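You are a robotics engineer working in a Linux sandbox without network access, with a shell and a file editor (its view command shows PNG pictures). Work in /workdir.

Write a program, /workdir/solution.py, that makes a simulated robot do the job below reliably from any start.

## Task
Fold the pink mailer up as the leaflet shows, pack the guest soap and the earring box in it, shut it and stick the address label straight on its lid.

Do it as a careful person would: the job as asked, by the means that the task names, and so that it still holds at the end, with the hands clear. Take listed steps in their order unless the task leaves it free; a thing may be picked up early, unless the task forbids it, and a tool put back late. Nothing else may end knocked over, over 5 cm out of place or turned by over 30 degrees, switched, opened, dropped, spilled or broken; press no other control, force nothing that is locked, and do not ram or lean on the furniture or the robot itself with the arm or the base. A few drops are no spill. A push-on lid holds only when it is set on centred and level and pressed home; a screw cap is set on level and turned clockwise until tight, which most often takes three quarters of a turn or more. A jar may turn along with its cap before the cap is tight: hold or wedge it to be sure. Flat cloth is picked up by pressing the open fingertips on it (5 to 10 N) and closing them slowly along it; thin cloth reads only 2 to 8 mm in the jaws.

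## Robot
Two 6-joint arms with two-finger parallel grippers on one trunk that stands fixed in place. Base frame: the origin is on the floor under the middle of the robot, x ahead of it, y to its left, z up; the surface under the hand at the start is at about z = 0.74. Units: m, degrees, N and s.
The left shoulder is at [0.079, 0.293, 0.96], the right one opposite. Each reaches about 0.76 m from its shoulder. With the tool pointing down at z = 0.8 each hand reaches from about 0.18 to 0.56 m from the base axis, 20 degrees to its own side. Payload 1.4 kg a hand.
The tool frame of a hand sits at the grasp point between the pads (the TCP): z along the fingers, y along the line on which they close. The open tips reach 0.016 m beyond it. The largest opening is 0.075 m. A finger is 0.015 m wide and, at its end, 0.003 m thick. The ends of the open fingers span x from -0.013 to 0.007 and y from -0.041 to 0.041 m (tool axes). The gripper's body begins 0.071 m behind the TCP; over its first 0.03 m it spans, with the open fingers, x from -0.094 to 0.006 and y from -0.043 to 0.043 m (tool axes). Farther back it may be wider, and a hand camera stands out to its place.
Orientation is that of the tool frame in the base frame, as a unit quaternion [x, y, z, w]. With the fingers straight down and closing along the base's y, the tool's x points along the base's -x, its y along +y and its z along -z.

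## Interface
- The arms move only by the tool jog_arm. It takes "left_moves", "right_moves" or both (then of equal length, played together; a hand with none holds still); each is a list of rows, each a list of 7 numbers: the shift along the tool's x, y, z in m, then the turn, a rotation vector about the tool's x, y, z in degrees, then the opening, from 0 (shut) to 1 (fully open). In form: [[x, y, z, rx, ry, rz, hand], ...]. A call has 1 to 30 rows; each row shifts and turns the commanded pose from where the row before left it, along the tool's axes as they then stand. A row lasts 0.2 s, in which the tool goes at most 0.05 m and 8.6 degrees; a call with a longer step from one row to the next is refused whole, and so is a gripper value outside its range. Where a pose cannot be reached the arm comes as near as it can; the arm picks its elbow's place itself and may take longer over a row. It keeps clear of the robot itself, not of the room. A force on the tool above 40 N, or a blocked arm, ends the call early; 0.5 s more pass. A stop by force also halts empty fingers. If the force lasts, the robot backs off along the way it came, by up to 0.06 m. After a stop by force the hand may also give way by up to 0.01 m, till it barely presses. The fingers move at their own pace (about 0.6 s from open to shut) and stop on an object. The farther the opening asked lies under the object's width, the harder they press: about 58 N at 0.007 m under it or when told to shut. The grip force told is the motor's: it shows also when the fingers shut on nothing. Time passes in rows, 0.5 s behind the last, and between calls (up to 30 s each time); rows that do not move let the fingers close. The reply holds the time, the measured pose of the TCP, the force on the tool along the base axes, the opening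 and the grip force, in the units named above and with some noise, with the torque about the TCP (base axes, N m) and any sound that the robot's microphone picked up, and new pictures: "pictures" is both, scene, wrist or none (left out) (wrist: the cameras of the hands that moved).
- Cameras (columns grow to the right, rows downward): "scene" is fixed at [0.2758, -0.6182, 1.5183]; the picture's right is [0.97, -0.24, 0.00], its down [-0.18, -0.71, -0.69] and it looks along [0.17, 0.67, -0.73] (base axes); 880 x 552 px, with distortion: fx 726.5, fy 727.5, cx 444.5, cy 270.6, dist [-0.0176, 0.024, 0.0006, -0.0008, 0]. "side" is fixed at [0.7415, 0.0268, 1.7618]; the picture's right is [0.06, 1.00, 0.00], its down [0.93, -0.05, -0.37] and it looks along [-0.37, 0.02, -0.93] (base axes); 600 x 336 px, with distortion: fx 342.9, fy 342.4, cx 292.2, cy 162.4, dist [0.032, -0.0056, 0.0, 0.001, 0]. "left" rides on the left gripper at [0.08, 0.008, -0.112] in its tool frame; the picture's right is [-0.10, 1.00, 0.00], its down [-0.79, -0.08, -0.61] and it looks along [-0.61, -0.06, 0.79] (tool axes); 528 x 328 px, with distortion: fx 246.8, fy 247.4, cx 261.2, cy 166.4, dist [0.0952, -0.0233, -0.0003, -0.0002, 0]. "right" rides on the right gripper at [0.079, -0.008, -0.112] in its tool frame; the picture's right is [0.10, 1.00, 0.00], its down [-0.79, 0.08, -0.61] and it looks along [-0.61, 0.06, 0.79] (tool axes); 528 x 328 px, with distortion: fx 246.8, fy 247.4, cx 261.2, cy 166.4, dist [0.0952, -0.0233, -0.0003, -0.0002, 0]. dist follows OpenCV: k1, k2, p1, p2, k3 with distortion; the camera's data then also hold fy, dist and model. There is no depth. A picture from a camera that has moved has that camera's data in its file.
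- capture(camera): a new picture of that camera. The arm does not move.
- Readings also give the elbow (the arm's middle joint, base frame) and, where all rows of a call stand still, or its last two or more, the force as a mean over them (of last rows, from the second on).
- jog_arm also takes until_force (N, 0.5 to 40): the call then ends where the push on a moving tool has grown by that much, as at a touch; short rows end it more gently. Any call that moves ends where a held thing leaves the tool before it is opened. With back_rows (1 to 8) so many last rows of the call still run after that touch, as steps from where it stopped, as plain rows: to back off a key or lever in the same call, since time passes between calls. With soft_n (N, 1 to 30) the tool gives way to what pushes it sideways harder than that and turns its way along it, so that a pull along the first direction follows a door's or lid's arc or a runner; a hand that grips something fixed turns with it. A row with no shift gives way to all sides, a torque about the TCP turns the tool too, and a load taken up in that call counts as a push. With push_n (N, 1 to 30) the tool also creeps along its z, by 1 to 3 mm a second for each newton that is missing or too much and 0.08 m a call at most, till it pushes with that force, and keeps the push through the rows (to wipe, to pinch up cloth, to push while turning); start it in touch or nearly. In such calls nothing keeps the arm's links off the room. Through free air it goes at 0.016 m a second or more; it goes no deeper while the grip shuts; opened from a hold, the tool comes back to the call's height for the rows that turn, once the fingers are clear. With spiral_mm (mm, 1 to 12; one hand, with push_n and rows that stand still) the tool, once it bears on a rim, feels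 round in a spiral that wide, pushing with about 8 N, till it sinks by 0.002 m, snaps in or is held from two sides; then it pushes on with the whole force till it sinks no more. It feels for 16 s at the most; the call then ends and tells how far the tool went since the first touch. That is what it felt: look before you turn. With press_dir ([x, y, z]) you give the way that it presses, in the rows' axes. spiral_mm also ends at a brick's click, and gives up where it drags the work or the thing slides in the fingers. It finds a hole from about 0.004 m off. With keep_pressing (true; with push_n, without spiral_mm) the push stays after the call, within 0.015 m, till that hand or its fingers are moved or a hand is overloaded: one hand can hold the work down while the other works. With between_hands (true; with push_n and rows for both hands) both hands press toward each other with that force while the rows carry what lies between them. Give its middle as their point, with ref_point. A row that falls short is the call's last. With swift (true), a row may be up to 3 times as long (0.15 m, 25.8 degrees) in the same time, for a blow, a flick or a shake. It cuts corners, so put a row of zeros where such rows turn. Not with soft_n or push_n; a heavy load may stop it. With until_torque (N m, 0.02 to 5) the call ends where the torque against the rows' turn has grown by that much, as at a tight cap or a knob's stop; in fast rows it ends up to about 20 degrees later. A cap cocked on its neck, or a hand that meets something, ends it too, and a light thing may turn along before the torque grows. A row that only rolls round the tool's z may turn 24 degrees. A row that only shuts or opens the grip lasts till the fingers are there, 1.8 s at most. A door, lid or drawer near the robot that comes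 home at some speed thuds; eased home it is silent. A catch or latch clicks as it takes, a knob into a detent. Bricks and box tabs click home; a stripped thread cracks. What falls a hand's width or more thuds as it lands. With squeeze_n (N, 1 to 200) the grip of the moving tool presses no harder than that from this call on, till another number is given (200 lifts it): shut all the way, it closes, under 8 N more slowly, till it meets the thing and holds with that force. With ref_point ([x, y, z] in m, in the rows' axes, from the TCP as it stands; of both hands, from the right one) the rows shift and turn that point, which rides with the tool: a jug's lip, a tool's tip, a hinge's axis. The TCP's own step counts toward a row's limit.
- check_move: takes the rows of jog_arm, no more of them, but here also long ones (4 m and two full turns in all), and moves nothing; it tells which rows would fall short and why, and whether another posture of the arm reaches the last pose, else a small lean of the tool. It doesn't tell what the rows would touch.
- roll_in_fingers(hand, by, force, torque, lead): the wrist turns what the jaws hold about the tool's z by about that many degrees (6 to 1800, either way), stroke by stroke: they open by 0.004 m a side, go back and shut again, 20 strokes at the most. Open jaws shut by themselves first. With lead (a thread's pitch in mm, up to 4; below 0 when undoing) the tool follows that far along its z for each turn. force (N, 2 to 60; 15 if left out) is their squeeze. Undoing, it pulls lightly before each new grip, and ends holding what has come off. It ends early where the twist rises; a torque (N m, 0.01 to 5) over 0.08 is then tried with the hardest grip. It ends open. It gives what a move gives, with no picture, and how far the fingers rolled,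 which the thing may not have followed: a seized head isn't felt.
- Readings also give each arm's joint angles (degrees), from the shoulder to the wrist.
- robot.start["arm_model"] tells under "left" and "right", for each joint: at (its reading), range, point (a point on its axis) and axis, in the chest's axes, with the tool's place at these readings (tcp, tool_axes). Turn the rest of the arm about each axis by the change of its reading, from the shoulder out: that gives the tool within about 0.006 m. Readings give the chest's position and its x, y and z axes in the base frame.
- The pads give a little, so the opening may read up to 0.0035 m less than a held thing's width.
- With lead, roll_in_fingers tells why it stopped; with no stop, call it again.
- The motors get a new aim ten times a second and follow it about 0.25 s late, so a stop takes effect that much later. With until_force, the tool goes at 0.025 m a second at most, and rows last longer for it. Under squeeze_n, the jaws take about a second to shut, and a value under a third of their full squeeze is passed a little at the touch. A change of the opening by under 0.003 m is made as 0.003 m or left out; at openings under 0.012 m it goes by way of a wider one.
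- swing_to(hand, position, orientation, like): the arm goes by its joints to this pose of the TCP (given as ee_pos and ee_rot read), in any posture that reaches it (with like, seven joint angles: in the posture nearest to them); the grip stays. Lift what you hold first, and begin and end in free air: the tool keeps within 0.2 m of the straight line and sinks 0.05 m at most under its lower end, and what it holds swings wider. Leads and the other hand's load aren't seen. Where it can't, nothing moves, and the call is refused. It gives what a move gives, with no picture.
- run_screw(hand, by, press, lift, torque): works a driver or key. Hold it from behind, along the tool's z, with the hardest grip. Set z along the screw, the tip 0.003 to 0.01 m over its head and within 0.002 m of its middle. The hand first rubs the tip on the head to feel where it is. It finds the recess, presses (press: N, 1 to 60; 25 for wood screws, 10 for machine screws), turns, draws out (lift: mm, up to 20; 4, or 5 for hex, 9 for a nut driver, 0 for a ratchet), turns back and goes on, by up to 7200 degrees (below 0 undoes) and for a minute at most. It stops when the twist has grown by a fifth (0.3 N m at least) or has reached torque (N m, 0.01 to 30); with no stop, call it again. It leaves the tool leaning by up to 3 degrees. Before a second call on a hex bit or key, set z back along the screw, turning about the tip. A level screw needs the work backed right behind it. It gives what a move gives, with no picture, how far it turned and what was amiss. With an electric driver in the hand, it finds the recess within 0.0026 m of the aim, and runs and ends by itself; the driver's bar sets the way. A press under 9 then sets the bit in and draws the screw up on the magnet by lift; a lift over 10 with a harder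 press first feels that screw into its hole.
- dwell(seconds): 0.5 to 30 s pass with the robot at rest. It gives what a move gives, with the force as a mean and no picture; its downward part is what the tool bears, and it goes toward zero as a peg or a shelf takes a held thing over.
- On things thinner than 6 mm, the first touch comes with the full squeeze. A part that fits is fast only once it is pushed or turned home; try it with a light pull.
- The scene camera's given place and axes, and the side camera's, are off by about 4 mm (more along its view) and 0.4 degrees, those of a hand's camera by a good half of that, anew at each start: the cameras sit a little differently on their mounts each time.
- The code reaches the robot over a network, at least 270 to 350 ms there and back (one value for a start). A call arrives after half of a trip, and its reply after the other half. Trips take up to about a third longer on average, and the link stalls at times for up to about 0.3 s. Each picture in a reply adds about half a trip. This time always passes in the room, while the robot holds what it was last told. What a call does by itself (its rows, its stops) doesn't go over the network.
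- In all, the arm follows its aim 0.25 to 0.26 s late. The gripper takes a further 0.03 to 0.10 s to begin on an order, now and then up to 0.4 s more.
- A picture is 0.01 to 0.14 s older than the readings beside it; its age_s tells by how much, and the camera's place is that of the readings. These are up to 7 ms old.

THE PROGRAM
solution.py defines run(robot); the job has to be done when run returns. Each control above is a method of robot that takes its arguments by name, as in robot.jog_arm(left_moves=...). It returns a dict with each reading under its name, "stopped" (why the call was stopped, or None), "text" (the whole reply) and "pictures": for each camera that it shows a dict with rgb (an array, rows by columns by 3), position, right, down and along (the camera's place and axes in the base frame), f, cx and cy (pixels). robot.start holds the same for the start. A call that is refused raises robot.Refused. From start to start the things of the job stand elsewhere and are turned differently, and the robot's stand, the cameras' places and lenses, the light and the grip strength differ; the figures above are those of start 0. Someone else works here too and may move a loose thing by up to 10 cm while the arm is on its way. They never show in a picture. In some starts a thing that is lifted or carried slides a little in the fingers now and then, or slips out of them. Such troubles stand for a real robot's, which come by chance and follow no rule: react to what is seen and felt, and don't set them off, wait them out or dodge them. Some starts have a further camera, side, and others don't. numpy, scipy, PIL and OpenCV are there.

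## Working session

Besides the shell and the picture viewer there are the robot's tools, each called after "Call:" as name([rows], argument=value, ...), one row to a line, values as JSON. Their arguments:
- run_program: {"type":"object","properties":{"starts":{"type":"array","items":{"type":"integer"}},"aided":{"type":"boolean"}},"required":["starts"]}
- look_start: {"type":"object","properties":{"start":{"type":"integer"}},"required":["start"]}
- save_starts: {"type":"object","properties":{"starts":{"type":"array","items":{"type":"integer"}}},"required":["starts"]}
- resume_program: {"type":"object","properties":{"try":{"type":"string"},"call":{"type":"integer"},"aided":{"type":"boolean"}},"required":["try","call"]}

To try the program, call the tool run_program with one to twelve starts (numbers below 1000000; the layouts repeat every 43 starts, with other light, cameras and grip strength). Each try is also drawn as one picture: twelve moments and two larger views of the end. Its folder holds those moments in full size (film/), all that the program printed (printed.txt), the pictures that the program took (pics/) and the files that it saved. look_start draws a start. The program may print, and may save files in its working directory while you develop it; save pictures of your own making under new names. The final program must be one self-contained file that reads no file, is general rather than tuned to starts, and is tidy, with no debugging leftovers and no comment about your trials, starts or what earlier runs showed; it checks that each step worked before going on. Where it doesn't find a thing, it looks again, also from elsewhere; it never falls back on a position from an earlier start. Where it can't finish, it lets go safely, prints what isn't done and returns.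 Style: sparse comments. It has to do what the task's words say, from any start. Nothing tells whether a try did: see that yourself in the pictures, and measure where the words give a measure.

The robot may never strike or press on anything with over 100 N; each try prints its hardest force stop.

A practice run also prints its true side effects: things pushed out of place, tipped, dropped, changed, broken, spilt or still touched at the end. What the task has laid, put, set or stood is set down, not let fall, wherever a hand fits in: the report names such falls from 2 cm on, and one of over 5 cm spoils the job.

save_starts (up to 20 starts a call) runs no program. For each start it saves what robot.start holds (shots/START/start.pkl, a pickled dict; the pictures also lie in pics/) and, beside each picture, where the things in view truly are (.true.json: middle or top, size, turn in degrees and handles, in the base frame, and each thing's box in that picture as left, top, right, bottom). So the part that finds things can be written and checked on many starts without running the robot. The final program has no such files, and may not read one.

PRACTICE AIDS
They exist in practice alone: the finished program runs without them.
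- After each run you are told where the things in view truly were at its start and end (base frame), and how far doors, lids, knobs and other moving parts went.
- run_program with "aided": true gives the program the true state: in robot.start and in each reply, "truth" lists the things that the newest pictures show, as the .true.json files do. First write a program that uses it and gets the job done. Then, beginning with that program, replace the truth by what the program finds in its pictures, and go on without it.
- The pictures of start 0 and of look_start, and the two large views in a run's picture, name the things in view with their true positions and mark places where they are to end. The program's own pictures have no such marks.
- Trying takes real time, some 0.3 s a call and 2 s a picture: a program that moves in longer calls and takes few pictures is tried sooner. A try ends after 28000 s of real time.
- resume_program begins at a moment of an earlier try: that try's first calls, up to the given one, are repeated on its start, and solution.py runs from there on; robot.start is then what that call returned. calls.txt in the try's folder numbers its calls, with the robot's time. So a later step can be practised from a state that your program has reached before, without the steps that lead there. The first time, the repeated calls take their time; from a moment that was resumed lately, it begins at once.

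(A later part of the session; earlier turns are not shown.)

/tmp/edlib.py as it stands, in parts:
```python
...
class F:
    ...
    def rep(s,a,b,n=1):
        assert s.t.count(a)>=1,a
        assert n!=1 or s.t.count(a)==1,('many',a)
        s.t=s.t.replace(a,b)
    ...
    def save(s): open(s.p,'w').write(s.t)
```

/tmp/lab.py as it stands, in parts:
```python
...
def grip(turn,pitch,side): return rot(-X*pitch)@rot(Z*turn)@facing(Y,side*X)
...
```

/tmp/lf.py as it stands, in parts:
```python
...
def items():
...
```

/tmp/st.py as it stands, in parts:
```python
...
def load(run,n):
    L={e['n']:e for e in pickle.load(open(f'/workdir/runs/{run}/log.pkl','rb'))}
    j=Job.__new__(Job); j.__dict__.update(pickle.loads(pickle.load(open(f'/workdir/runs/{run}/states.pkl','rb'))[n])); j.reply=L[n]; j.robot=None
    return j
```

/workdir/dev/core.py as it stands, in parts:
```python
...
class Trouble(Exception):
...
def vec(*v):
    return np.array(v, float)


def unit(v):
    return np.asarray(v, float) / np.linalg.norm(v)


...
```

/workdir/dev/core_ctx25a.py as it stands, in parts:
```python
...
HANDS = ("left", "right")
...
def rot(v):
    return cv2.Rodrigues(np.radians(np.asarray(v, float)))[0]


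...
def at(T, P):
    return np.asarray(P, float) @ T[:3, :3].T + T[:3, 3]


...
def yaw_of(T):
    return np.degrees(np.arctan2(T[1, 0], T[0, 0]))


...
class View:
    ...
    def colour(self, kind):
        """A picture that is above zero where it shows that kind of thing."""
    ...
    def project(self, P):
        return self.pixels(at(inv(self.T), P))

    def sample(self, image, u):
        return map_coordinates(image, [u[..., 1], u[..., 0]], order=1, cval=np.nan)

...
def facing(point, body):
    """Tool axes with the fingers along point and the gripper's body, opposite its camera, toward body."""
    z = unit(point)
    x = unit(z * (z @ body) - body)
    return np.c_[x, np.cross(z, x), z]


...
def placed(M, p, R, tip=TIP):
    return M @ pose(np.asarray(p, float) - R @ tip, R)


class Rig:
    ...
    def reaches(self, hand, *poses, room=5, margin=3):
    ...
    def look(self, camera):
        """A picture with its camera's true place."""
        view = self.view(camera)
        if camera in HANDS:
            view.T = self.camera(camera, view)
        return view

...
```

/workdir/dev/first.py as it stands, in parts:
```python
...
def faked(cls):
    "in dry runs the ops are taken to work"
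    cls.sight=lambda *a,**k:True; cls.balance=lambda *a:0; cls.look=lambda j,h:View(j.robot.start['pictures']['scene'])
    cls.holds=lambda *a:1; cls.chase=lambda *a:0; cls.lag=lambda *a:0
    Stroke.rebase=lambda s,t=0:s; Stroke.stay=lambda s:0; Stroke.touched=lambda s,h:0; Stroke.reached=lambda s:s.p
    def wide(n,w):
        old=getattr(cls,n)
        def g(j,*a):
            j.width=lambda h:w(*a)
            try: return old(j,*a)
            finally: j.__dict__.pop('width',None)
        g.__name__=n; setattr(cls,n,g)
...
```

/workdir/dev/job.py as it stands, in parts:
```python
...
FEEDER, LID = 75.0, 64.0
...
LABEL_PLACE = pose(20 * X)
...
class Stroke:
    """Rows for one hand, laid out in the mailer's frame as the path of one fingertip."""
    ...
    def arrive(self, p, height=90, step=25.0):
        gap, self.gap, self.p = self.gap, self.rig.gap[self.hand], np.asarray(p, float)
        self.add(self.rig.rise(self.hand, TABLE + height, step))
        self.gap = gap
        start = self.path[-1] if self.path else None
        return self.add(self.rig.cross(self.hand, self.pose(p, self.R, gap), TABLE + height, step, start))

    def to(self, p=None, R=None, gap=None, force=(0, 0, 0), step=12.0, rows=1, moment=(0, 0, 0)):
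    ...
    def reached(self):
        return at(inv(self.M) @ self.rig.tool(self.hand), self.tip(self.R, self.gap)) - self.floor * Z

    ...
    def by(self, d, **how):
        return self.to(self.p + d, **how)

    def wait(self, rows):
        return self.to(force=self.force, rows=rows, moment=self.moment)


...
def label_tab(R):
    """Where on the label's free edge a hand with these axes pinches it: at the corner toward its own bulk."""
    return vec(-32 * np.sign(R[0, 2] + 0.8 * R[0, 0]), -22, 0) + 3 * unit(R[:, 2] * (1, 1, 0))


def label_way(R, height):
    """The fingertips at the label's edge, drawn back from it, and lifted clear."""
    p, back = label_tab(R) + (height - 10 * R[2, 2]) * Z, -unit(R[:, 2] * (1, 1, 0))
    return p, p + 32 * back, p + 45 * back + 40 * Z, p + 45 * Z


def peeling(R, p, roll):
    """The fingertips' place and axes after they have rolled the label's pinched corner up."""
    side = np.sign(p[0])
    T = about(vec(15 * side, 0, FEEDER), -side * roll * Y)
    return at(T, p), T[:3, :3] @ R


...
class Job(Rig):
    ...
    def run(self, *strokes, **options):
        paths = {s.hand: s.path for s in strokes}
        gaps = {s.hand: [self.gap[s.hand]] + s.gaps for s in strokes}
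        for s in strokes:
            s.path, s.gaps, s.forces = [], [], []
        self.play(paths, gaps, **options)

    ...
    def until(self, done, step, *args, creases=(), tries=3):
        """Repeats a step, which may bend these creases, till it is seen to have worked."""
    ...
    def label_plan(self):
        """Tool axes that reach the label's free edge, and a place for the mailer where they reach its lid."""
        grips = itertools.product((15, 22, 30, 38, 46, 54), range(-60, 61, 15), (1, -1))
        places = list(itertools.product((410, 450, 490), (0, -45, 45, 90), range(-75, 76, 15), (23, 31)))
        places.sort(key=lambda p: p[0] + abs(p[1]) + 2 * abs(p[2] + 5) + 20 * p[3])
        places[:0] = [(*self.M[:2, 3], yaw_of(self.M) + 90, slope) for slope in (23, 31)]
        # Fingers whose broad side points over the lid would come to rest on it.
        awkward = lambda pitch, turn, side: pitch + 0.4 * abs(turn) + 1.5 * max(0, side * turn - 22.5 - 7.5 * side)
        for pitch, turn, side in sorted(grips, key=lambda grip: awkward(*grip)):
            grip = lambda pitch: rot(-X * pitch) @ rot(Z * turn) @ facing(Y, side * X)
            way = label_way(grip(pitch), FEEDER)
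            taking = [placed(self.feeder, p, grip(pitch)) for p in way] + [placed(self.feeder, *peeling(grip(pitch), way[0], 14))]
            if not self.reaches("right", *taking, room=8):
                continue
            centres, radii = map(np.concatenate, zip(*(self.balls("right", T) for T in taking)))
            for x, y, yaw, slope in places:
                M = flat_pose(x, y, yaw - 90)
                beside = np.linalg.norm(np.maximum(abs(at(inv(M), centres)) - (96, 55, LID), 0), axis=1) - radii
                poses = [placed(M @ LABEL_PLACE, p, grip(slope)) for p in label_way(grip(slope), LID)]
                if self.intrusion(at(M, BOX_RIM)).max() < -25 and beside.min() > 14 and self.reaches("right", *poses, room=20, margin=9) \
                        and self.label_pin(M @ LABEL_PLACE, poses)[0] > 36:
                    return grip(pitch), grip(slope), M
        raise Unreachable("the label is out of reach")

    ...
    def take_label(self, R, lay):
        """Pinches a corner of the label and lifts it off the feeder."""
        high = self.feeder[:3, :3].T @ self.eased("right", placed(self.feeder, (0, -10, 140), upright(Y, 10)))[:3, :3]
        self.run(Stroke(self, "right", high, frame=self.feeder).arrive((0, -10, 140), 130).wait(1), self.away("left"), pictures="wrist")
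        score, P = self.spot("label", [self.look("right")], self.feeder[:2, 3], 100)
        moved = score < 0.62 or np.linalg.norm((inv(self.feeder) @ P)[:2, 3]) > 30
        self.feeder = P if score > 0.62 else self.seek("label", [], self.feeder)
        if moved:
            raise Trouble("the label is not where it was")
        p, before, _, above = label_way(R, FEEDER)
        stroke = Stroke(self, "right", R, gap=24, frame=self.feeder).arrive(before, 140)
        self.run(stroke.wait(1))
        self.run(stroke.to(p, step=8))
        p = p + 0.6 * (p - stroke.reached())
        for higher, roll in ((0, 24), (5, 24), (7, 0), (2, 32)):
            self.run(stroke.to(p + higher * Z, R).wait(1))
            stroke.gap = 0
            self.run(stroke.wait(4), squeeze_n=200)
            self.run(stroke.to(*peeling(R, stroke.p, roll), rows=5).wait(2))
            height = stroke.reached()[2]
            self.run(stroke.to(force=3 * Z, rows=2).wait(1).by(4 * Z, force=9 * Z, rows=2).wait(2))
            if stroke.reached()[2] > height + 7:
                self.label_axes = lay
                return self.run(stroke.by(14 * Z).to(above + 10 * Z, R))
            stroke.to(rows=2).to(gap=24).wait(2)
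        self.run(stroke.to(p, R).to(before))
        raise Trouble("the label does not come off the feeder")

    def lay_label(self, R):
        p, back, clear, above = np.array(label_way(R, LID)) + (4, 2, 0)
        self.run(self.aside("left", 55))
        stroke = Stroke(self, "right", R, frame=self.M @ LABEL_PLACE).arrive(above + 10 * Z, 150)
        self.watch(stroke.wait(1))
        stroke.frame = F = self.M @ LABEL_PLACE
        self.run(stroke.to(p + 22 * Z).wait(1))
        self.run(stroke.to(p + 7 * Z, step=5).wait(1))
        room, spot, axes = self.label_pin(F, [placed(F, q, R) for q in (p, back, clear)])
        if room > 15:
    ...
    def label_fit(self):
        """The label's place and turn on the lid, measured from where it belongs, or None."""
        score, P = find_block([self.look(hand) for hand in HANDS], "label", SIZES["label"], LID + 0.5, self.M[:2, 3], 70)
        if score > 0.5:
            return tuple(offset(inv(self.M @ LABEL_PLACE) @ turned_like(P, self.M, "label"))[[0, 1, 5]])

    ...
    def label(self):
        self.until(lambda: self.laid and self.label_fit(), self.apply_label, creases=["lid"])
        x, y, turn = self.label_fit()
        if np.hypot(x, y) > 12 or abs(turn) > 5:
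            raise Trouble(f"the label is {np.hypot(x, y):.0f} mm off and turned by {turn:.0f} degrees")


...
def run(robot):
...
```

```bash
cd /workdir; cat > /tmp/lp2.py <<'E'
import sys,pickle,glob; sys.path.insert(0,'/workdir/dev')
from first import *
for n in map(int,sys.argv[1:]):
    d=f'/tmp/d_start{n}'
    L=pickle.load(open(f'{d}/log.pkl','rb')); S=pickle.load(open(f'{d}/states.pkl','rb'))
    e=[e for e in L if e['tag'].startswith('press_lid')][-1]
    j=Job.__new__(Job); j.__dict__.update(pickle.loads(S[e['n']])); j.reply=e; t=time.time()
    for h in HANDS: j.arms[h].error=j.arms[h].error*0
    a,b,M=j.label_plan(); pitch=lambda R:np.degrees(np.arcsin(abs(R[1,1]))).round(); P=lambda R:np.degrees(np.arccos(abs(R[2,1]))).round()
    turn=-np.degrees(np.arcsin(a[0,2])); side=-np.sign(a[0,0])
    out=f"{n} feeder {j.feeder[:2,3].round()} {yaw_of(j.feeder):.0f} p{P(a):.0f} s{P(b):.0f} turn{turn:.0f} side{side:.0f} M{M[:2,3].round()}{yaw_of(M)+90:.0f} {time.time()-t:.0f}s"
    if P(a)>40 or side*turn>31:
        ok={}
        for p,tu,s in itertools.product((15,22,30,38,46,54,62),range(-60,61,15),(1,-1)):
            R=rot(-X*p)@rot(Z*tu)@facing(Y,s*X); way=label_way(R,FEEDER)
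            if j.reaches('right',*[placed(j.feeder,q,R) for q in way],placed(j.feeder,*peeling(R,way[0],14)),room=8): ok.setdefault((tu,s),[]).append(p)
        out+=' '+' '.join(f'{k}:{min(v)}' for k,v in ok.items())
    print(out,flush=True)
E
export OMP_NUM_THREADS=1; (python3 /tmp/lp2.py $(seq 0 2 42) > /tmp/o1 & python3 /tmp/lp2.py $(seq 1 2 41) > /tmp/o2; wait); sort -n /tmp/o1 /tmp/o2
```

```text
0 feeder [ 536. -235.] -65 p15 s23 turn-0 side1 M[410.   0.]60 0s
1 feeder [ 378. -335.] -123 p22 s23 turn-15 side-1 M[450.   0.]0 1s
2 feeder [ 377. -407.] -60 p30 s23 turn-0 side1 M[410.   0.]60 0s
3 feeder [ 454. -205.] -116 p15 s31 turn-0 side-1 M[404. 117.]-6 0s
4 feeder [ 543. -255.] -104 p15 s23 turn-0 side-1 M[450.  45.]0 0s
5 feeder [ 526. -151.] -92 p15 s23 turn-0 side-1 M[450.  90.]0 0s
6 feeder [ 409. -360.] -68 p15 s23 turn15 side1 M[410.   0.]45 0s
7 feeder [ 463. -277.] -122 p15 s23 turn-0 side-1 M[450.  45.]0 1s
8 feeder [ 271. -424.] -118 p30 s23 turn-45 side-1 M[450.   0.]30 1s (-60, -1):30 (-45, -1):30
9 feeder [ 555. -334.] -77 p15 s23 turn-0 side1 M[410.   0.]60 0s
10 feeder [ 471. -454.] -63 p15 s23 turn-0 side1 M[410.   0.]60 0s
11 feeder [ 579. -393.] -94 p15 s23 turn-0 side1 M[410.   0.]60 0s
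12 feeder [ 367. -392.] -88 p30 s23 turn30 side1 M[410.   0.]30 0s
13 feeder [ 523. -252.] -118 p15 s23 turn-0 side-1 M[450.  45.]0 0s
14 feeder [ 365. -405.] -56 p30 s23 turn-0 side1 M[410.   0.]60 0s
15 feeder [ 310. -460.] -62 p38 s23 turn15 side1 M[410.   0.]45 0s
16 feeder [ 356. -455.] -99 p46 s23 turn30 side1 M[410.   0.]30 0s (-60, -1):22 (30, 1):46 (45, 1):46 (-45, -1):54 (15, 1):54 (0, 1):62
17 feeder [ 422. -277.] -107 p15 s23 turn-15 side-1 M[450.   0.]0 1s
18 feeder [ 414. -447.] -123 p38 s23 turn-15 side-1 M[450.   0.]0 1s
19 feeder [ 528. -346.] -56 p15 s23 turn-0 side1 M[410.   0.]60 0s
20 feeder [ 610. -240.] -64 p15 s23 turn-0 side1 M[410.   0.]60 0s
21 feeder [ 596. -430.] -76 p15 s23 turn-0 side1 M[410.   0.]60 0s
22 feeder [ 513. -212.] -98 p15 s23 turn-0 side-1 M[450.  45.]0 0s
23 feeder [ 511. -209.] -68 p15 s23 turn15 side1 M[410.   0.]45 0s
24 feeder [ 423. -399.] -107 p38 s23 turn30 side1 M[410.   0.]30 0s
25 feeder [ 536. -273.] -125 p15 s23 turn-0 side-1 M[450.  45.]0 0s
26 feeder [ 416. -362.] -65 p15 s23 turn-0 side1 M[410.   0.]60 0s
27 feeder [ 452. -251.] -107 p15 s23 turn-15 side-1 M[450.  45.]0 1s
28 feeder [ 372. -416.] -95 p38 s23 turn30 side1 M[410.   0.]30 0s
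29 feeder [ 429. -306.] -84 p15 s23 turn30 side1 M[410.   0.]30 0s
30 feeder [ 305. -491.] -66 p38 s23 turn15 side1 M[410.   0.]45 0s
31 feeder [ 417. -363.] -122 p15 s23 turn-15 side-1 M[450.   0.]0 0s
32 feeder [ 568. -314.] -115 p15 s23 turn-0 side-1 M[437.  15.]-7 0s
33 feeder [ 415. -459.] -81 p15 s23 turn-0 side1 M[410.   0.]60 0s
34 feeder [ 377. -353.] -105 p54 s23 turn30 side1 M[410.   0.]30 0s (-45, -1):15 (60, 1):30 (-30, -1):38 (45, 1):38 (30, 1):54 (-15, -1):62
35 feeder [ 523. -294.] -83 p15 s23 turn15 side1 M[410.   0.]45 0s
36 feeder [ 464. -361.] -124 p15 s23 turn-15 side-1 M[450.   0.]0 1s
37 feeder [ 575. -396.] -116 p15 s23 turn-0 side-1 M[450.   0.]0 0s
38 feeder [ 466. -411.] -104 p22 s23 turn30 side1 M[410.   0.]30 0s
39 feeder [ 414. -450.] -90 p15 s23 turn15 side1 M[410.   0.]45 0s
40 feeder [ 473. -288.] -75 p15 s23 turn15 side1 M[410.   0.]45 0s
41 feeder [ 441. -350.] -90 p15 s23 turn30 side1 M[410.   0.]30 0s
42 feeder [ 496. -242.] -108 p15 s23 turn-0 side-1 M[450.  45.]0 0s
```

```bash
cd /workdir; grep -n "class View" -A95 dev/core.py | cut -c1-170; grep -n "def find_block" -A42 dev/core.py | cut -c1-170
```

```text
238:class View:
239-    """A picture, with its colours taken relative to the flat card's (tint)."""
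240-
241-    def __init__(self, picture, tint=CARD_TINT):
242-        self.rgb = np.ascontiguousarray(picture["rgb"])
243-        axes = np.stack([picture["right"], picture["down"], picture["along"]], 1)
244-        self.T = pose(1000 * np.asarray(picture["position"]), Rotation.from_matrix(axes).as_matrix())
245-        self.focal = vec(picture["f"], picture.get("fy", picture["f"]))
246-        self.centre = vec(picture["cx"], picture["cy"])
247-        self.dist = list(picture.get("dist", [0.0] * 5))
248-        self.log = np.log(cv2.GaussianBlur(self.rgb.astype(np.float32), (0, 0), 0.7) + 12) - np.float32(tint)
249-        self.light, green, blue = cv2.split(self.log)
250-        self.red, self.pink = self.light - green, blue - green
251-        self.magenta = self.red + 0.55 * self.pink + 0.15
252-        self.card = np.where(self.rgb[..., 0] > 247, np.maximum(self.magenta, self.pink + 0.12), self.magenta)
253-        self.shown = np.clip(np.maximum((self.light + 0.85) / 0.2, self.card / 0.05 - 0.6), 0, 1) * (self.rgb[..., 1] < 244)
254-        self.heeded = np.ones(self.shown.shape, np.float32)
255-
256-    def colour(self, kind):
257-        """A picture that is above zero where it shows that kind of thing."""
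258-        if kind == "card":
259-            return self.card
260-        if kind == "wood":
261-            return np.minimum(0.09 - abs(self.red + 0.12), -0.23 - self.pink)
262-        white = np.minimum(self.pink + 0.19, self.red + 0.42)
263-        if kind == "paper":
264-            return np.minimum(white, self.light + 0.75)
265-        if kind == "earring box":
266-            image = np.minimum(-0.33 - self.magenta, self.pink + 0.27)
267-        elif kind == "guest soap":
268-            image = np.minimum(np.maximum(-0.455 - self.pink, -0.245 - self.magenta), -0.22 - self.pink)
269-        else:
270-            image = np.minimum(np.minimum(white, -0.06 - self.magenta), self.light + 0.45)
271-        return cv2.morphologyEx(image, cv2.MORPH_CLOSE, np.ones((7, 7), np.uint8))
272-
273-    def marks(self, kind):
274-        """+1 on that kind of thing, -1 on anything else, 0 where it is too dark or bright to tell."""
275-        feeder = (kind == "label") & (self.pink - self.red > 0.26) & (self.light < -0.3)
276-        return np.where(self.colour(kind) > 0, 1, -np.maximum(self.shown, feeder)).astype(np.float32) * self.heeded
277-
278-    def covered(self, corners):
279-        """1 inside the picture of a convex shape, 0 round it."""
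280-        return cv2.fillConvexPoly(np.zeros_like(self.heeded), self.project(corners).astype(np.int32), 1)
281-
282-    def pixels(self, P):
283-        """Projects points given in the camera's frame."""
284-        z = np.maximum(P[..., 2], 1e-3)
285-        x, y = P[..., 0] / z, P[..., 1] / z
286-        k1, k2, p1, p2, k3 = self.dist
287-        r2 = np.minimum(x * x + y * y, 2.2)
288-        g = 1 + r2 * (k1 + r2 * (k2 + r2 * k3))
289-        u = np.stack([x * g + 2 * p1 * x * y + p2 * (r2 + 2 * x * x),
290-                      y * g + 2 * p2 * x * y + p1 * (r2 + 2 * y * y)], -1)
291-        return np.clip(u * self.focal + self.centre, -1e4, 1e4)
292-
293-    def project(self, P):
294-        return self.pixels(at(inv(self.T), P))
295-
296-    def sample(self, image, u):
297-        return map_coordinates(image, [u[..., 1], u[..., 0]], order=1, cval=np.nan)
298-
299-    def from_above(self, image, grid):
300-        u = self.project(grid).astype(np.float32)
301-        return cv2.remap(image, u[..., 0], u[..., 1], cv2.INTER_LINEAR, borderValue=(np.nan,) * 4)
302-
303-    def edges(self, T, rim, reach, image, shown):
304-        """Seeks where the image drops across each rim point (place, tangent, outward). T leads to the camera's frame."""
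305-        Q = at(T, rim[:, 0])
306-        u = self.pixels(Q)
307-        n = (self.pixels(at(T, rim[:, 0] + rim[:, 1])) - u)[:, ::-1] * (1, -1)
308-        n *= np.sign(((self.pixels(at(T, rim[:, 0] + rim[:, 2])) - u) * n).sum(1))[:, None]
309-        n /= np.linalg.norm(n, axis=1)[:, None] + 1e-9
310-        s = np.arange(-reach - 2, reach + 2.01, 0.5)
311-        line = u[:, None] + n[:, None] * s[:, None]
312-        level, shown = self.sample(image, line), self.sample(shown, line)
313-        drop = np.nan_to_num((level[:, :-8] - level[:, 8:]) * np.minimum(shown[:, :-8], shown[:, 8:]))
314-        peak = drop.max(1)
315-        near = abs(np.arange(drop.shape[1]) - drop.argmax(1)[:, None]) < 7
316-        w = np.clip(drop - 0.6 * peak[:, None], 0, None) * near
317-        miss = w @ s[4:-4] / (w.sum(1) + 1e-9)
318-        slope = np.stack([((self.pixels(at(nudge(e * 0.05), Q)) - u) * n).sum(1) / 0.05 for e in np.eye(6)], 1)
319-        return miss, slope, (peak > 0.15) & (abs(miss) < reach - 0.6)
320-
321-    def fit(self, T, rim, reaches, spread, fingers=False):
322-        """Refines T. Returns it, its information matrix in the camera's frame and the points that agree."""
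323-        image, shown = self.card, self.shown
324-        if fingers:
325-            image, shown = -0.62 * np.exp(np.minimum(self.log.mean(2), -0.1)), np.ones_like(shown)
326-        prior, T0 = np.diag(1 / np.asarray(spread, float) ** 2), T
327-        for reach in reaches:
328-            miss, slope, found = self.edges(T, rim, reach, image, shown)
329-            gone = offset(T @ inv(T0))
330-            x = np.zeros(6)
331-            for _ in range(6):
332-                w = found / (1 + ((miss - slope @ x) / max(reach / 5, 0.5)) ** 2) / max(reach / 4, 1) ** 2
333-                info = slope.T @ (slope * w[:, None])
697:def find_block(views, kind, size, base, centre, half, yaws=range(0, 180, 10)):
698-    """The score and pose of a block of that kind and size, standing at height base within half of centre."""
699-    grid, shape = table_grid(centre, half + 50, 4, base), rectangle(size[0] / 2, size[1] / 2)
700-    seen = np.array([evidence(view, kind, grid, size[2]) for view in views])
701-    seen = np.clip((seen + 0.5 * (seen > 0)).sum(0), -1, 1)
702-    seen[(grid[..., 0] > FAR) | (grid[..., 0] < NEAR)] = -1
703-    score, P = match(seen, grid, [shape], yaws, 10)
704-    corners = [(x, y, base + z) for x, y in shape for z in (0, size[2])]
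705-    views = [(view, view.marks(kind)) for view in views if np.nan_to_num(view.sample(view.marks(kind), view.project(at(P, [Z * (base + size[2])])))) > 0]
706-
707-    def overlap(P):
708-        total = 0
709-        for view, marks in views:
710-            outline = cv2.convexHull(np.round(16 * view.project(at(P, corners))).astype(np.int32))
711-            total += marks[cv2.fillConvexPoly(np.zeros(marks.shape, np.uint8), outline, 1, shift=4) > 0].sum()
712-        return total
713-
714-    return score, climb(overlap, P, (3, 1.5, 0.7), 1.5)
715-
716-
717-def table_edge(views):
718-    """The x of the table's near edge."""
719-    grid = table_grid((540, 0), 420, 5, 0)[:, :73]
720-    wood, card = (np.array([evidence(view, kind, grid) for view in views]) for kind in ("wood", "card"))
721-    votes = (np.where(wood > 0, 1, 0.6 * wood) * (card < 0) - 0.04).sum((0, 1))
722-    return grid[0, np.cumsum(votes).argmin(), 0]
723-
724-
725-def match_blank(view, grid, yaws):
726-    return match(evidence(view, "card", grid), grid, [panel[3] for panel in PANELS.values()], yaws)
727-
728-
729-# ---------------------------------------------------------------- moving
730-
731-def facing(point, body):
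732-    """Tool axes with the fingers along point and the gripper's body, opposite its camera, toward body."""
733-    z = unit(point)
734-    x = unit(z * (z @ body) - body)
735-    return np.c_[x, np.cross(z, x), z]
736-
737-
738-def leaning(*tilts):
739-    """The fingers' direction: down, tilted by each (direction, angle)."""
```

```bash
cd /workdir; sed -n '/^class Rig/,/def reaches/p' dev/core.py | cut -c1-170; sed -n '/def plumb/,$p' dev/core.py | cut -c1-170
```

```text
class Rig:
    def __init__(self, robot):
        self.robot = robot
        self.reply = robot.start
        axes = Rotation.from_matrix(np.array(self.reply["chest axes"]).T).as_matrix()
        chest = pose(1000 * np.array(self.reply["chest position"]), axes)
        self.arms = {h: Arm(self.reply["arm_model"][h], chest) for h in HANDS}
        self.aim = {h: self.reading(h) for h in HANDS}
        self.gap = {h: OPEN for h in HANDS}
        self.adrift = set()
        self.clicks = 0
        self.tints = {}
        self.floor = dict.fromkeys(HANDS, 0.0)

    def reading(self, hand):
        return pose(1000 * np.array(self.reply[hand + "_ee_pos"]),
                    Rotation.from_quat(self.reply[hand + "_ee_rot"]).as_matrix())

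    def joints(self, hand):
        return np.array(self.reply[hand + "_joint angles"], float)[Arm.JOINTS]

    def width(self, hand):
        return 1000 * self.reply[hand + "_width"]

    def tool(self, hand):
        return self.arms[hand].truly(self.joints(hand), self.reading(hand))

    def command(self, hand, T, force=(0, 0, 0), tip=TIP, moment=(0, 0, 0)):
        arm = self.arms[hand]
        q = arm.joints_near(T, self.joints(hand), tip)
        lead = arm.strain(q, force, tip, moment)
        while abs(lead).max() > 0.5 and arm.room(q + lead) < 3:
            lead *= 0.85
        return arm.forward(q + lead)

    def reaches(self, hand, *poses, room=5, margin=3):
    def plumb(self, hand, T):
        """T, eased so that the tip is under the wrist, where a drag on it neither lifts it nor digs it in."""
        arm, T = self.arms[hand], self.eased(hand, T)
        tip = at(T, TIP)
        link, outward = tip - arm.chain(arm.solve(T))[1][3], unit((tip - arm.points[0]) * (1, 1, 0))
        return self.eased(hand, about(tip, np.cross(Z, outward) * np.degrees(np.arctan2(link @ outward, -link[2]))) @ T)

    def play(self, paths, gaps=None, rest=0, pictures="none", load=None, **options):
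        """Runs rows of commanded poses. With a load named, they end where it leaves the fingers."""
        gaps = gaps or {}
        paths = {h: list(paths.get(h) or [self.aim[h]]) for h in HANDS if h in paths or h in gaps}
        count = max(len(p) for p in [*paths.values(), *map(np.atleast_1d, gaps.values())]) + rest
        pad = lambda items: list(items) + [items[-1]] * (count - len(items))
        paths = {h: pad(p) for h, p in paths.items()}
        gaps = {h: pad(np.atleast_1d(gaps.get(h, self.gap[h]))) for h in paths}
        done = 0
        while done < count:
            part, rows = {}, {}
            for h, path in paths.items():
                part[h] = [self.aim[h]]
                for T in path[done:done + 30]:
                    d = offset(inv(part[h][-1]) @ T)
                    share = min(1, 49 / (np.linalg.norm(d[:3]) + 1e-9), 8.5 / (np.linalg.norm(d[3:]) + 1e-9))
                    part[h].append(part[h][-1] @ nudge(share * d))
                steps = [offset(inv(a) @ b) / (1000, 1000, 1000, 1, 1, 1) for a, b in zip(part[h], part[h][1:])]
                rows[h + "_moves"] = [[*map(float, s), float(np.clip(g / OPEN, 0, 1))]
                                      for s, g in zip(steps, gaps[h][done:])]
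            row = min(count - done, 30)
            try:
                self.reply = self.robot.jog_arm(**rows, pictures=pictures if done + row == count else "none", **options)
            except self.robot.Refused as refusal:
                raise Blocked(str(refusal))
            self.clicks += "click" in str(self.reply.get("heard", ""))
            why = self.reply["stopped"] or "".join(str(v) for k, v in self.reply.items() if "out of reach" in k)
            named = re.search(r"row (\d+)", why)
            row = min(row, int(named.group(1))) if named else row
            done += row
            for h in paths:
                self.gap[h] = gaps[h][done - 1]
                self.aim[h] = self.reading(h) if why else part[h][row]
            if why:
                self.adrift |= set(HANDS)
                if "left the tool" not in why:
                    raise Blocked(why)
                if load:
                    raise Trouble(f"the {load} slipped out of the fingers")

    def settle(self):
        """After a stop the commanded pose is known only roughly; a swing in free air sets it anew."""
        for hand in sorted(self.adrift):
            T = self.aim[hand]
            try:
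                self.reply = self.robot.swing_to(
                    hand=hand, position=list(T[:3, 3] / 1000), like=list(self.reply[hand + "_joint angles"]),
                    orientation=list(Rotation.from_matrix(T[:3, :3]).as_quat()))
            except self.robot.Refused:
                continue
            self.adrift.discard(hand)

    def line(self, hand, commands, step=35.0, turn=8.0, start=None):
        path, last = [], self.aim[hand] if start is None else start
        for T in commands:
            d = offset(inv(last) @ T)
            n = max(1, int(np.ceil(max(np.linalg.norm(d[:3]) / step, np.linalg.norm(d[3:]) / turn) - 1e-6)))
            path += [blend(last, T, (i + 1) / n) for i in range(n)]
            last = T
        return path

    def route(self, hand, poses, step=35.0, turn=8.0, start=None):
        return self.line(hand, [self.command(hand, T) for T in poses], step, turn, start)

    def swing(self, hand, T, start=None):
        """Rows to T on which the tool goes straight and the wrist rolls the way that its range allows."""
        arm = self.arms[hand]
        start = self.aim[hand] if start is None else start
        a, b = arm.solve(start, self.joints(hand)), arm.joints_for(T)
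        end = arm.forward(b)
        for n in range(1, 80):
            d = offset(inv(start) @ end)
            if n < max(np.linalg.norm(d[:3]) / 45, np.linalg.norm(d[3:]) / 8.3):
                continue
            path = [start] + [arm.forward(a + (b - a) * (i + 1) / n) for i in range(n)]
            for i, P in enumerate(path[1:]):
                P[2, 3] = max(P[2, 3], start[2, 3] + (end[2, 3] - start[2, 3]) * (i + 1) / n - 3)
            steps = np.array([offset(inv(p) @ q) for p, q in zip(path, path[1:])])
            if np.linalg.norm(steps[:, :3], axis=1).max() < 48 and np.linalg.norm(steps[:, 3:], axis=1).max() < 8.5:
                return path[1:]
        raise Unreachable("no way to a pose")

    def rise(self, hand, height, step=30.0):
        lack = height - at(self.tool(hand), TIP)[2]
        if lack < 8:
            return []
        try:
            return self.route(hand, [self.eased(hand, pose(Z * lack) @ self.tool(hand))], step)
        except Unreachable:
            return self.line(hand, [pose(Z * lack) @ self.reading(hand)], step)

    def cross(self, hand, T, height, step=30.0, start=None):
        """Rows across at a clear height and down to T."""
        above = self.eased(hand, pose(Z * max(0, height - at(T, TIP)[2])) @ T)
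        path = self.swing(hand, above, start)
        return path if np.allclose(above, T) else path + self.route(hand, [T], step, start=path[-1])

    def view(self, camera):
        pictures = self.reply.setdefault("pictures", {})
        if camera not in pictures:
            pictures[camera] = self.robot.capture(camera=camera)["pictures"][camera]
        return View(pictures[camera], self.tints.get(camera, CARD_TINT))

    def balance(self, camera, M):
        """Learns a camera's tint from the blank at M and the table round it."""
        view, colours = self.look(camera), []
        for kind, beyond, shade in (("card", -15, 0), ("wood", 15, vec(-0.04, 0.08, -0.26))):
            u = view.project(at(M, OUTLINE[:, 0] + beyond * OUTLINE[:, 2]))
            u = u[(view.sample(view.colour(kind), u) > 0) & (view.sample(view.rgb[..., 0].astype(float), u) < 238)]
            colours += list(np.stack([view.sample(view.log[..., i], u) for i in range(3)], 1) - shade)
        if len(colours) > 30:
            self.tints[camera] = self.tints.get(camera, CARD_TINT) + np.median(colours - np.mean(colours, 1)[:, None], 0)

    def look(self, camera):
        """A picture with its camera's true place."""
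        view = self.view(camera)
        if camera in HANDS:
            view.T = self.camera(camera, view)
        return view

    def camera(self, hand, view):
        return self.arms[hand].truly(self.joints(hand), view.T) @ self.arms[hand].mount
```

```bash
cd /workdir; cat > /tmp/lh.py <<'E'
import sys,pickle,glob; sys.path.insert(0,'/workdir/dev')
from first import *
G=np.array([(x,y,FEEDER) for x in np.linspace(-36,36,13) for y in np.linspace(-26,26,9)])
for d in sorted(sum((glob.glob(f'/workdir/runs/{a}*') for a in sys.argv[1:]),[])):
    try: L=pickle.load(open(f'{d}/log.pkl','rb')); S=pickle.load(open(f'{d}/states.pkl','rb'))
    except: continue
    out=[]
    for e,nx in zip(L,L[1:]):
        if e['tag'].startswith('take_label') and nx['tag'].startswith('lay_label') and 'right' in e['pictures']:
            j=Job.__new__(Job); j.__dict__.update(pickle.loads(S[e['n']])); j.reply=e; v=j.look('right')
            s=v.sample(v.colour('label'),v.project(at(j.feeder,G))); t=[x for x in e['truth'] if x['name']=='address label']
            out.append(f"{e['n']}: seen {np.isfinite(s).mean():.2f} white {(s>0).sum()/max(1,np.isfinite(s).sum()):.2f} tilt {t and t[0]['tilt']}")
    if out: print(d[-12:],' | '.join(out))
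E
python3 /tmp/lh.py 059 06
```

```text
059_start183 243: seen 0.92 white 0.00 tilt 24
059_start185 222: seen 0.94 white 0.04 tilt 23
059_start187 271: seen 0.85 white 1.00 tilt 0
059_start189 233: seen 1.00 white 0.08 tilt 24
059_start190 259: seen 1.00 white 0.07 tilt 24
059_start191 234: seen 0.92 white 0.11 tilt 23
059_start192 242: seen 0.91 white 0.11 tilt 23
059_start194 206: seen 0.95 white 0.05 tilt 23
060_start184 216: seen 1.00 white 0.11 tilt 36
060_start186 236: seen 1.00 white 0.11 tilt 36
060_start187 222: seen 1.00 white 0.01 tilt 43
060_start192 223: seen 0.90 white 0.11 tilt 24
060_start193 282: seen 0.92 white 0.06 tilt 23
060_start196 222: seen 1.00 white 0.02 tilt 23
060_start197 198: seen 0.98 white 0.05 tilt 24
060_start198 271: seen 0.85 white 0.12 tilt 13
060_start199 240: seen 1.00 white 0.05 tilt 24
060_start200 225: seen 1.00 white 0.00 tilt 44
061_start201 235: seen 1.00 white 0.11 tilt 23
061_start202 256: seen 0.92 white 0.01 tilt 49
061_start203 315: seen 1.00 white 0.01 tilt 24
061_start204 214: seen 0.97 white 0.09 tilt 24
061_start206 323: seen 1.00 white 0.02 tilt 24
061_start207 284: seen 1.00 white 0.08 tilt 23
061_start208 256: seen 1.00 white 0.03 tilt 23
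061_start209 262: seen 0.96 white 0.07 tilt 24
061_start210 217: seen 1.00 white 0.01 tilt 23
061_start211 267: seen 0.99 white 0.07 tilt 23
061_start212 289: seen 0.99 white 0.11 tilt 23
063_start217 237: seen 1.00 white 0.11 tilt 36
063_start224 314: seen 0.92 white 0.11 tilt 23
066_start259 230: seen 1.00 white 0.02 tilt 23
066_start260 226: seen 1.00 white 0.11 tilt 37
066_start261 273: seen 0.96 white 0.07 tilt 24
066_start266 358: seen 1.00 white 0.01 tilt 44
066_start267 252: seen 0.92 white 0.12 tilt 23
066_start268 212: seen 0.85 white 0.08 tilt 23
066_start272 228: seen 1.00 white 0.11 tilt 36
066_start274 259: seen 1.00 white 1.00 tilt 0 | 285: seen 1.00 white 1.00 tilt 0 | 311: seen 1.00 white 1.00 tilt 0 | 338: seen 1.00 white 1.00 tilt 0 | 364: seen 1.00 white 1.00 tilt 0 | 390: seen 1.00 white 1.00 tilt 0
066_start276 293: seen 1.00 white 0.02 tilt 44
066_start281 223: seen 0.99 white 0.11 tilt 23
066_start288 232: seen 0.85 white 0.05 tilt 49
066_start292 273: seen 1.00 white 0.99 tilt 0 | 303: seen 1.00 white 0.01 tilt 58
```

```bash
cd /workdir; cp dev/job.py dev/job_ctx26a.py; cat /tmp/edlib.py; cat dev/sol_hybrid.py; sed -n 175,330p dev/job.py
```

```text
import re
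class F:
    def __init__(s,p): s.p='/workdir/dev/'+p; s.t=open(s.p).read()
    def rep(s,a,b,n=1):
        assert s.t.count(a)>=1,a
        assert n!=1 or s.t.count(a)==1,('many',a)
        s.t=s.t.replace(a,b)
    def body(s,name,new):
        m=re.search(r'    def '+name+r'\(.*?(?=\n    def |\n\nclass |\n\ndef |\Z)',s.t,re.S); assert m,name
        s.t=s.t[:m.start()]+new.strip('\n')+('\n' if new.strip() else '')+s.t[m.end()+(0 if new.strip() else 1):]
    def save(s): open(s.p,'w').write(s.t)
import sys; sys.path.insert(0,'/workdir/dev')
from first import *
class J(Dev,Job): FORCE=('shut','label'); HELP=False
def run(robot): runjob(robot,J,script)
        grid = table_grid((430, 0), 400, 8, CARD)
        _, M = match_blank(view, grid, range(0, 360, 6))
        T, _, _ = view.fit(inv(view.T) @ M, OUTLINE, (12, 7, 4, 3), [30] * 3 + [2] * 3)
        M = view.T @ T
        ray = M[:3, 3] - view.T[:3, 3]
        self.M = flat_pose(*(M[:3, 3] + ray * (TABLE - M[2, 3]) / ray[2] / 2)[:2], yaw_of(M))
        self.balance("scene", self.M)

    def sight(self, calibration, hand, rough):
        """Adds a hand's picture of the flat blank and of its own fingers to the calibration."""
        view = self.view(hand)
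        given = view.T
        calibration.add_fingers(hand, view, self.reading(hand))
        view.T, M = self.camera(hand, view), self.M
        if rough:
            grid = table_grid(M[:2, 3], 330, 5, CARD)
            _, M = match_blank(view, grid, yaw_of(M) + np.arange(-12, 13, 3))
        reaches = (22, 14, 8, 5, 3, 3) if rough else (12, 7, 4, 3)
        T, info, good = view.fit(inv(view.T) @ M, OUTLINE, reaches, [25] * 3 + [5] * 3)
        if good.sum() > 40:
            calibration.add(hand, self.joints(hand), given, T, info)
        return good.sum() > 40

    def calibrate(self):
        """Returns whether both hands saw the blank well, and in one place."""
        calibration, seen = Calibration(self.arms), dict.fromkeys(HANDS, 0)
        calibration.new_place(self.M, (7, 7, 0.6))
        centre = flat_pose(np.clip(self.M[0, 3], 380, 500), np.clip(self.M[1, 3], -70, 70), -90)
        for k, (p, lean, body) in enumerate((
                ((170, -40, 170), [], (-0.8, 0.6)),
                ((175, 40, 110), [(-X, 15)], (-1, -0.4)),
                ((120, -110, 110), [(-X, 30)], (0, 1)),
                ((175, -20, 100), [(Y, 30)], (-1, 0.1)))):
            paths = {}
            for h, s in SIDE.items():
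                flip = vec(s, 1, 1)
                R = facing(leaning(*lean) * flip, vec(*body, 0) * flip)
                paths[h] = self.cross(h, self.eased(h, placed(centre, p * flip, R)), TABLE + 100)
            self.play(paths, dict.fromkeys(HANDS, OPEN), rest=1, pictures="wrist")
            for h in HANDS:
                seen[h] += self.sight(calibration, h, rough=not seen[h])
            self.M = calibration.solve()
            for h in HANDS:
                if seen[h] and h not in self.tints:
                    self.balance(h, self.M)
        return min(seen.values()) > 2 and np.mean(calibration.misfit) < 40

    def track(self, sights, unsure, starts=()):
        tracker = Tracker(sights, self.M, self.angles, self.loose)
        if starts:
            tracker.search(starts)
        return tracker.follow(unsure), tracker

    def locate(self, *unsure, free=False):
        """Brings the mailer's place and angles up to date. The creases named may stand at any angle."""
        self.loose |= set(unsure)
        sights = lambda: [Sight(self.look(hand), (1, 0.3) if free else (2, 0.8)) for hand in HANDS]
        fits = [self.track(sights(), unsure)]
        best = lambda: max(fits, key=lambda fit: fit[0])
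        if best()[0] < 0.58:
            self.reply = self.robot.dwell(seconds=3)
            fits += [self.track(sights(), unsure, starts) for starts in ((), [self.M])]
        if best()[0] < 0.58 and free:
            starts = [self.M @ pose(R=rot(Z * turn)) for turn in (0, 45, -45, 110, -110, 180)]
            fits += [self.track(sights(), NAMES), self.track(sights() + [Sight(self.look("scene"), (5, 0.5))], unsure, starts)]
        share, tracker = best()
        self.lost = 0 if share > (0.35 if free else 0.48) else self.lost + 1
        if not self.lost:
            self.M, self.angles = tracker.M, dict(zip(NAMES, tracker.angles))
            self.loose |= {name for name, leeway in zip(NAMES, tracker.leeway) if leeway > 2}
        elif free or self.lost > 1:
            raise Trouble("the mailer is not to be seen")
        return share

    def watch(self, *strokes, unsure=(), **options):
        self.run(*strokes, pictures="wrist", **options)
        self.locate(*unsure)

    def rock(self, up):
        """Expects the base to rock up on the back crease, as when the back wall is pinned, or to lie flat."""
        bend = self.angles["base"] + self.angles["back"]
        self.angles.update(base=bend * up, back=bend * (not up))

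    def run(self, *strokes, **options):
        paths = {s.hand: s.path for s in strokes}
        gaps = {s.hand: [self.gap[s.hand]] + s.gaps for s in strokes}
        for s in strokes:
            s.path, s.gaps, s.forces = [], [], []
        self.play(paths, gaps, **options)

    def pin(self, hand, p, force=9, height=100, lean=25, tilt=8, heading=0, above=14, down=True):
        """Shut fingers, leaning away from the other hand, that press on the card."""
        inward = -SIDE[hand] * X
        R = facing(leaning((inward, lean), (Y, tilt)), inward * cos(heading) + Y * sin(heading))
        p = vec(*p, CARD)[:3]
        high = pose(Z * above) @ placed(self.M, p, R)
        R = self.M[:3, :3].T @ self.eased(hand, high)[:3, :3]
        stroke = Stroke(self, hand, R).arrive(p + (above - CARD) * Z, height)
        return stroke.to(p, step=6).to(force=-Z * force, rows=2) if down else stroke

    def aside(self, hand, beyond=0):
        """Takes a hand, with shut fingers, to where it is out of the way and sees the whole mailer."""
        s = SIDE[hand]
        if self.angles["back"] > 60:
            p, R = (s * (185 + beyond), -72, 195), upright(-s * X, 30)
        else:
            p, R = (s * 205, -40, 165), upright(vec(-s * cos(25), sin(25), 0), 22)
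        for share in (0, 0.35, 0.7, 1):
            square = flat_pose(*(self.M[:2, 3] + share * (vec(400, 0) - self.M[:2, 3])), -90)
            try:
                axes = square[:3, :3].T @ self.eased(hand, placed(square, p, R))[:3, :3]
                stroke = Stroke(self, hand, axes, gap=self.gap[hand], frame=square).arrive(p, 120)
                break
            except Unreachable:
                if share == 1:
                    raise
        stroke.gap = 0
        return stroke.wait(1 + int(self.gap[hand] / 40))

    def retreat(self):
        holding = {hand: self.width(hand) + 22 for hand in HANDS if self.gap[hand] < self.width(hand) - 1.5}
        if holding:
            self.play({}, holding, rest=2, squeeze_n=200)
        for tries_left in (2, 1, 0):
            try:
                self.run(*(self.aside(hand) for hand in HANDS), pictures="wrist", squeeze_n=200)
                break
            except Blocked:
                if not tries_left:
                    raise
        for hand in HANDS:
            drift = offset(inv(self.aim[hand]) @ self.reading(hand))
            if np.linalg.norm(drift[:3]) > 9 or np.linalg.norm(drift[3:]) > 3:
                self.aim[hand] = self.reading(hand)
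                self.adrift.add(hand)
        self.settle()

    def give_up(self):
        for step in (self.retreat, lambda: self.play({h: self.rise(h, TABLE + 190) for h in HANDS})):
            try:
                return step()
            except Exception as trouble:
                print(f"drawing the hands back: {trouble}")

    def clear(self, *unsure):
        self.retreat()
        self.locate(*unsure, *self.loose & {"base", "back"}, free=True)

    def stance(self, hand, crease, body, lean, *keys):
        """Tool axes for work on a crease: leaning along it no more than it takes to reach the keys (u, z, tilt)."""
        for lean in range(lean, 40, 3):
            R = upright(body, lean)
            if self.reaches(hand, *(placed(self.M, crease.point(u, z), crease.tilted(R, tilt)) for u, z, tilt in keys)):
                return R
        raise Unreachable("a flap is out of reach")
```

```bash
cd /workdir; cat > /tmp/e1.py <<'E'
exec(open('/tmp/edlib.py').read())
f=F('job.py')
f.rep("""    p, back = label_tab(R) + (height - 10 * R[2, 2]) * Z, -unit(R[:, 2] * (1, 1, 0))""",
"""    p, back = label_tab(R) + (height - 10 * R[2, 2] + 83 * abs(R[0, 1])) * Z, -unit(R[:, 2] * (1, 1, 0))""")
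f.rep("""        # Fingers whose broad side points over the lid would come to rest on it.
""","""        # Fingers whose broad side points over the lid come to rest on it, unless they are rolled.
""")
f.rep("""                poses = [placed(M @ LABEL_PLACE, p, grip(slope)) for p in label_way(grip(slope), LID)]
""","""                lay = rot(-9 * side * (side * turn > 40) * Y) @ grip(slope)
                poses = [placed(M @ LABEL_PLACE, p, lay) for p in label_way(lay, LID)]
""")
f.rep("return grip(pitch), grip(slope), M","return grip(pitch), lay, M")
f.rep("""        p, before, _, above = label_way(R, FEEDER)
        stroke = Stroke(self, "right", R, gap=24, frame=self.feeder).arrive(before, 140)
        self.run(stroke.wait(1))
        self.run(stroke.to(p, step=8))
        p = p + 0.6 * (p - stroke.reached())
        for higher, roll in ((0, 24), (5, 24), (7, 0), (2, 32)):
            self.run(stroke.to(p + higher * Z, R).wait(1))
""","""        p, before, _, above = label_way(R, FEEDER) + min(self.attempt, 2) * vec(0, 1.5, -2.5)
        gap = max(24, 19 / abs(R[2, 1]))
        # The lower finger goes in under the label's edge.
        dip = gap / 2 * np.sign(R[2, 1]) * R[:, 1] + (0, -4, 10 * R[2, 2] - 9)
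        stroke = Stroke(self, "right", R, gap=gap, frame=self.feeder).arrive(before + dip, 140)
        self.run(stroke.wait(1))
        self.run(stroke.to(p + dip, step=8))
        p = p + 0.6 * (p + dip - stroke.reached())
        for higher, roll in ((0, 24), (5, 24), (7, 0), (2, 32)):
            self.run(stroke.to(gap=20).to(p + higher * Z, R).wait(1))
""")
f.rep("""                self.label_axes = lay
                return self.run(stroke.by(14 * Z).to(above + 10 * Z, R))
            stroke.to(rows=2).to(gap=24).wait(2)
        self.run(stroke.to(p, R).to(before))
        raise Trouble("the label does not come off the feeder")
""","""                self.label_axes = lay
                self.run(stroke.by(14 * Z).to(above + 10 * Z, R), pictures="wrist")
                if not self.on_feeder():
                    return
                self.label_axes = None
                raise Trouble("the fingers missed the label")
            stroke.to(rows=2).to(gap=20).wait(2)
        self.run(stroke.to(p, R).to(before))
        raise Trouble("the label does not come off the feeder")

    def on_feeder(self):
        view = self.look("right")
        spots = at(self.feeder, [(x, y, FEEDER) for x in range(-36, 37, 6) for y in range(-24, 25, 6)])
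        return np.mean(view.sample(view.colour("label"), view.project(spots)) > 0) > 0.5
""")
f.rep("""        self.until(lambda: self.laid and self.label_fit(), self.apply_label, creases=["lid"])
        x, y, turn = self.label_fit()
        if np.hypot(x, y) > 12 or abs(turn) > 5:
            raise Trouble(f"the label is {np.hypot(x, y):.0f} mm off and turned by {turn:.0f} degrees")
""","""        self.until(lambda: self.laid and self.label_fit(), self.apply_label, creases=["lid"], tries=4)
        x, y, turn = self.label_fit()
        if np.hypot(x, y) > 14 or abs(turn) > 6:
            self.doubts.append(f"the label seems {np.hypot(x, y):.0f} mm off and turned by {turn:.0f} degrees")
""")
f.save()
f=F('first.py')
f.rep("cls.holds=lambda *a:1;","cls.on_feeder=lambda *a:0; cls.holds=lambda *a:1;")
f.save()
E
python3 /tmp/e1.py; grep -n "def vec" -A3 dev/core.py; sed -n 1,60p dev/lab_exp.py | cut -c1-220 | tail -32
```

```text
34:def vec(*v):
35-    return np.array(v, float)
36-
37-
    def go(tag,**k):
        j.run(st.wait(1),pictures='wrist',**k); return not fake(j) and state(j,tag)
    def turn(v,c,**k):
        T=about(vec(*c),v); st.to(at(T,st.p),T[:3,:3]@st.R,rows=2,**k)
    def shut(sq=200): st.gap=0; st.wait(3); return go('shut',squeeze_n=sq)
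    for a in acts.split():
        j.robot.say('  @==',a); ok=False
        try:
            if a=='base': ok=shut()
            if a=='high': st.by(7*Z); go('up'); ok=shut()
            if a=='low': st.by(-5*Z); go('down'); ok=shut()
            if a=='rise': st.gap=0; st.to(force=8*Z,rows=2).wait(2); ok=go('rise',squeeze_n=200)
            if a=='light': ok=shut(4)
            if a=='deep': st.by(5*Y); ok=shut()
            if a=='tip': st.by(-7*Y+2*Z); ok=shut()
            if a=='corner':
                ok=shut()
                for k in range(2): turn(-sx*Y*12,(sx*15,0,FEEDER)); ok=ok or go('roll')
            if a=='hook':
                st.to(gap=5).wait(2); go('narrow'); st.to(force=7*Z,rows=3); ok=go('hook')
                if ok: shut()
            if a=='yaw':
                ok=shut()
                for d in (6,-12): turn(Z*d,st.p); ok=ok or go('yaw')
            if not ok:
                st.to(force=3*Z,rows=2); ok=go('3N')
            if not ok:
                st.to(force=9*Z,rows=2); ok=go('9N')
            if ok:
                st.by(25*Z); go('lifted'); j.robot.say('  @RELEASED by',a); return
            st.to(rows=2).to(gap=24).wait(2).to(p,R).wait(1); j.run(st,squeeze_n=200)
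        except Trouble as e: j.robot.say('  @trouble',e); return
```

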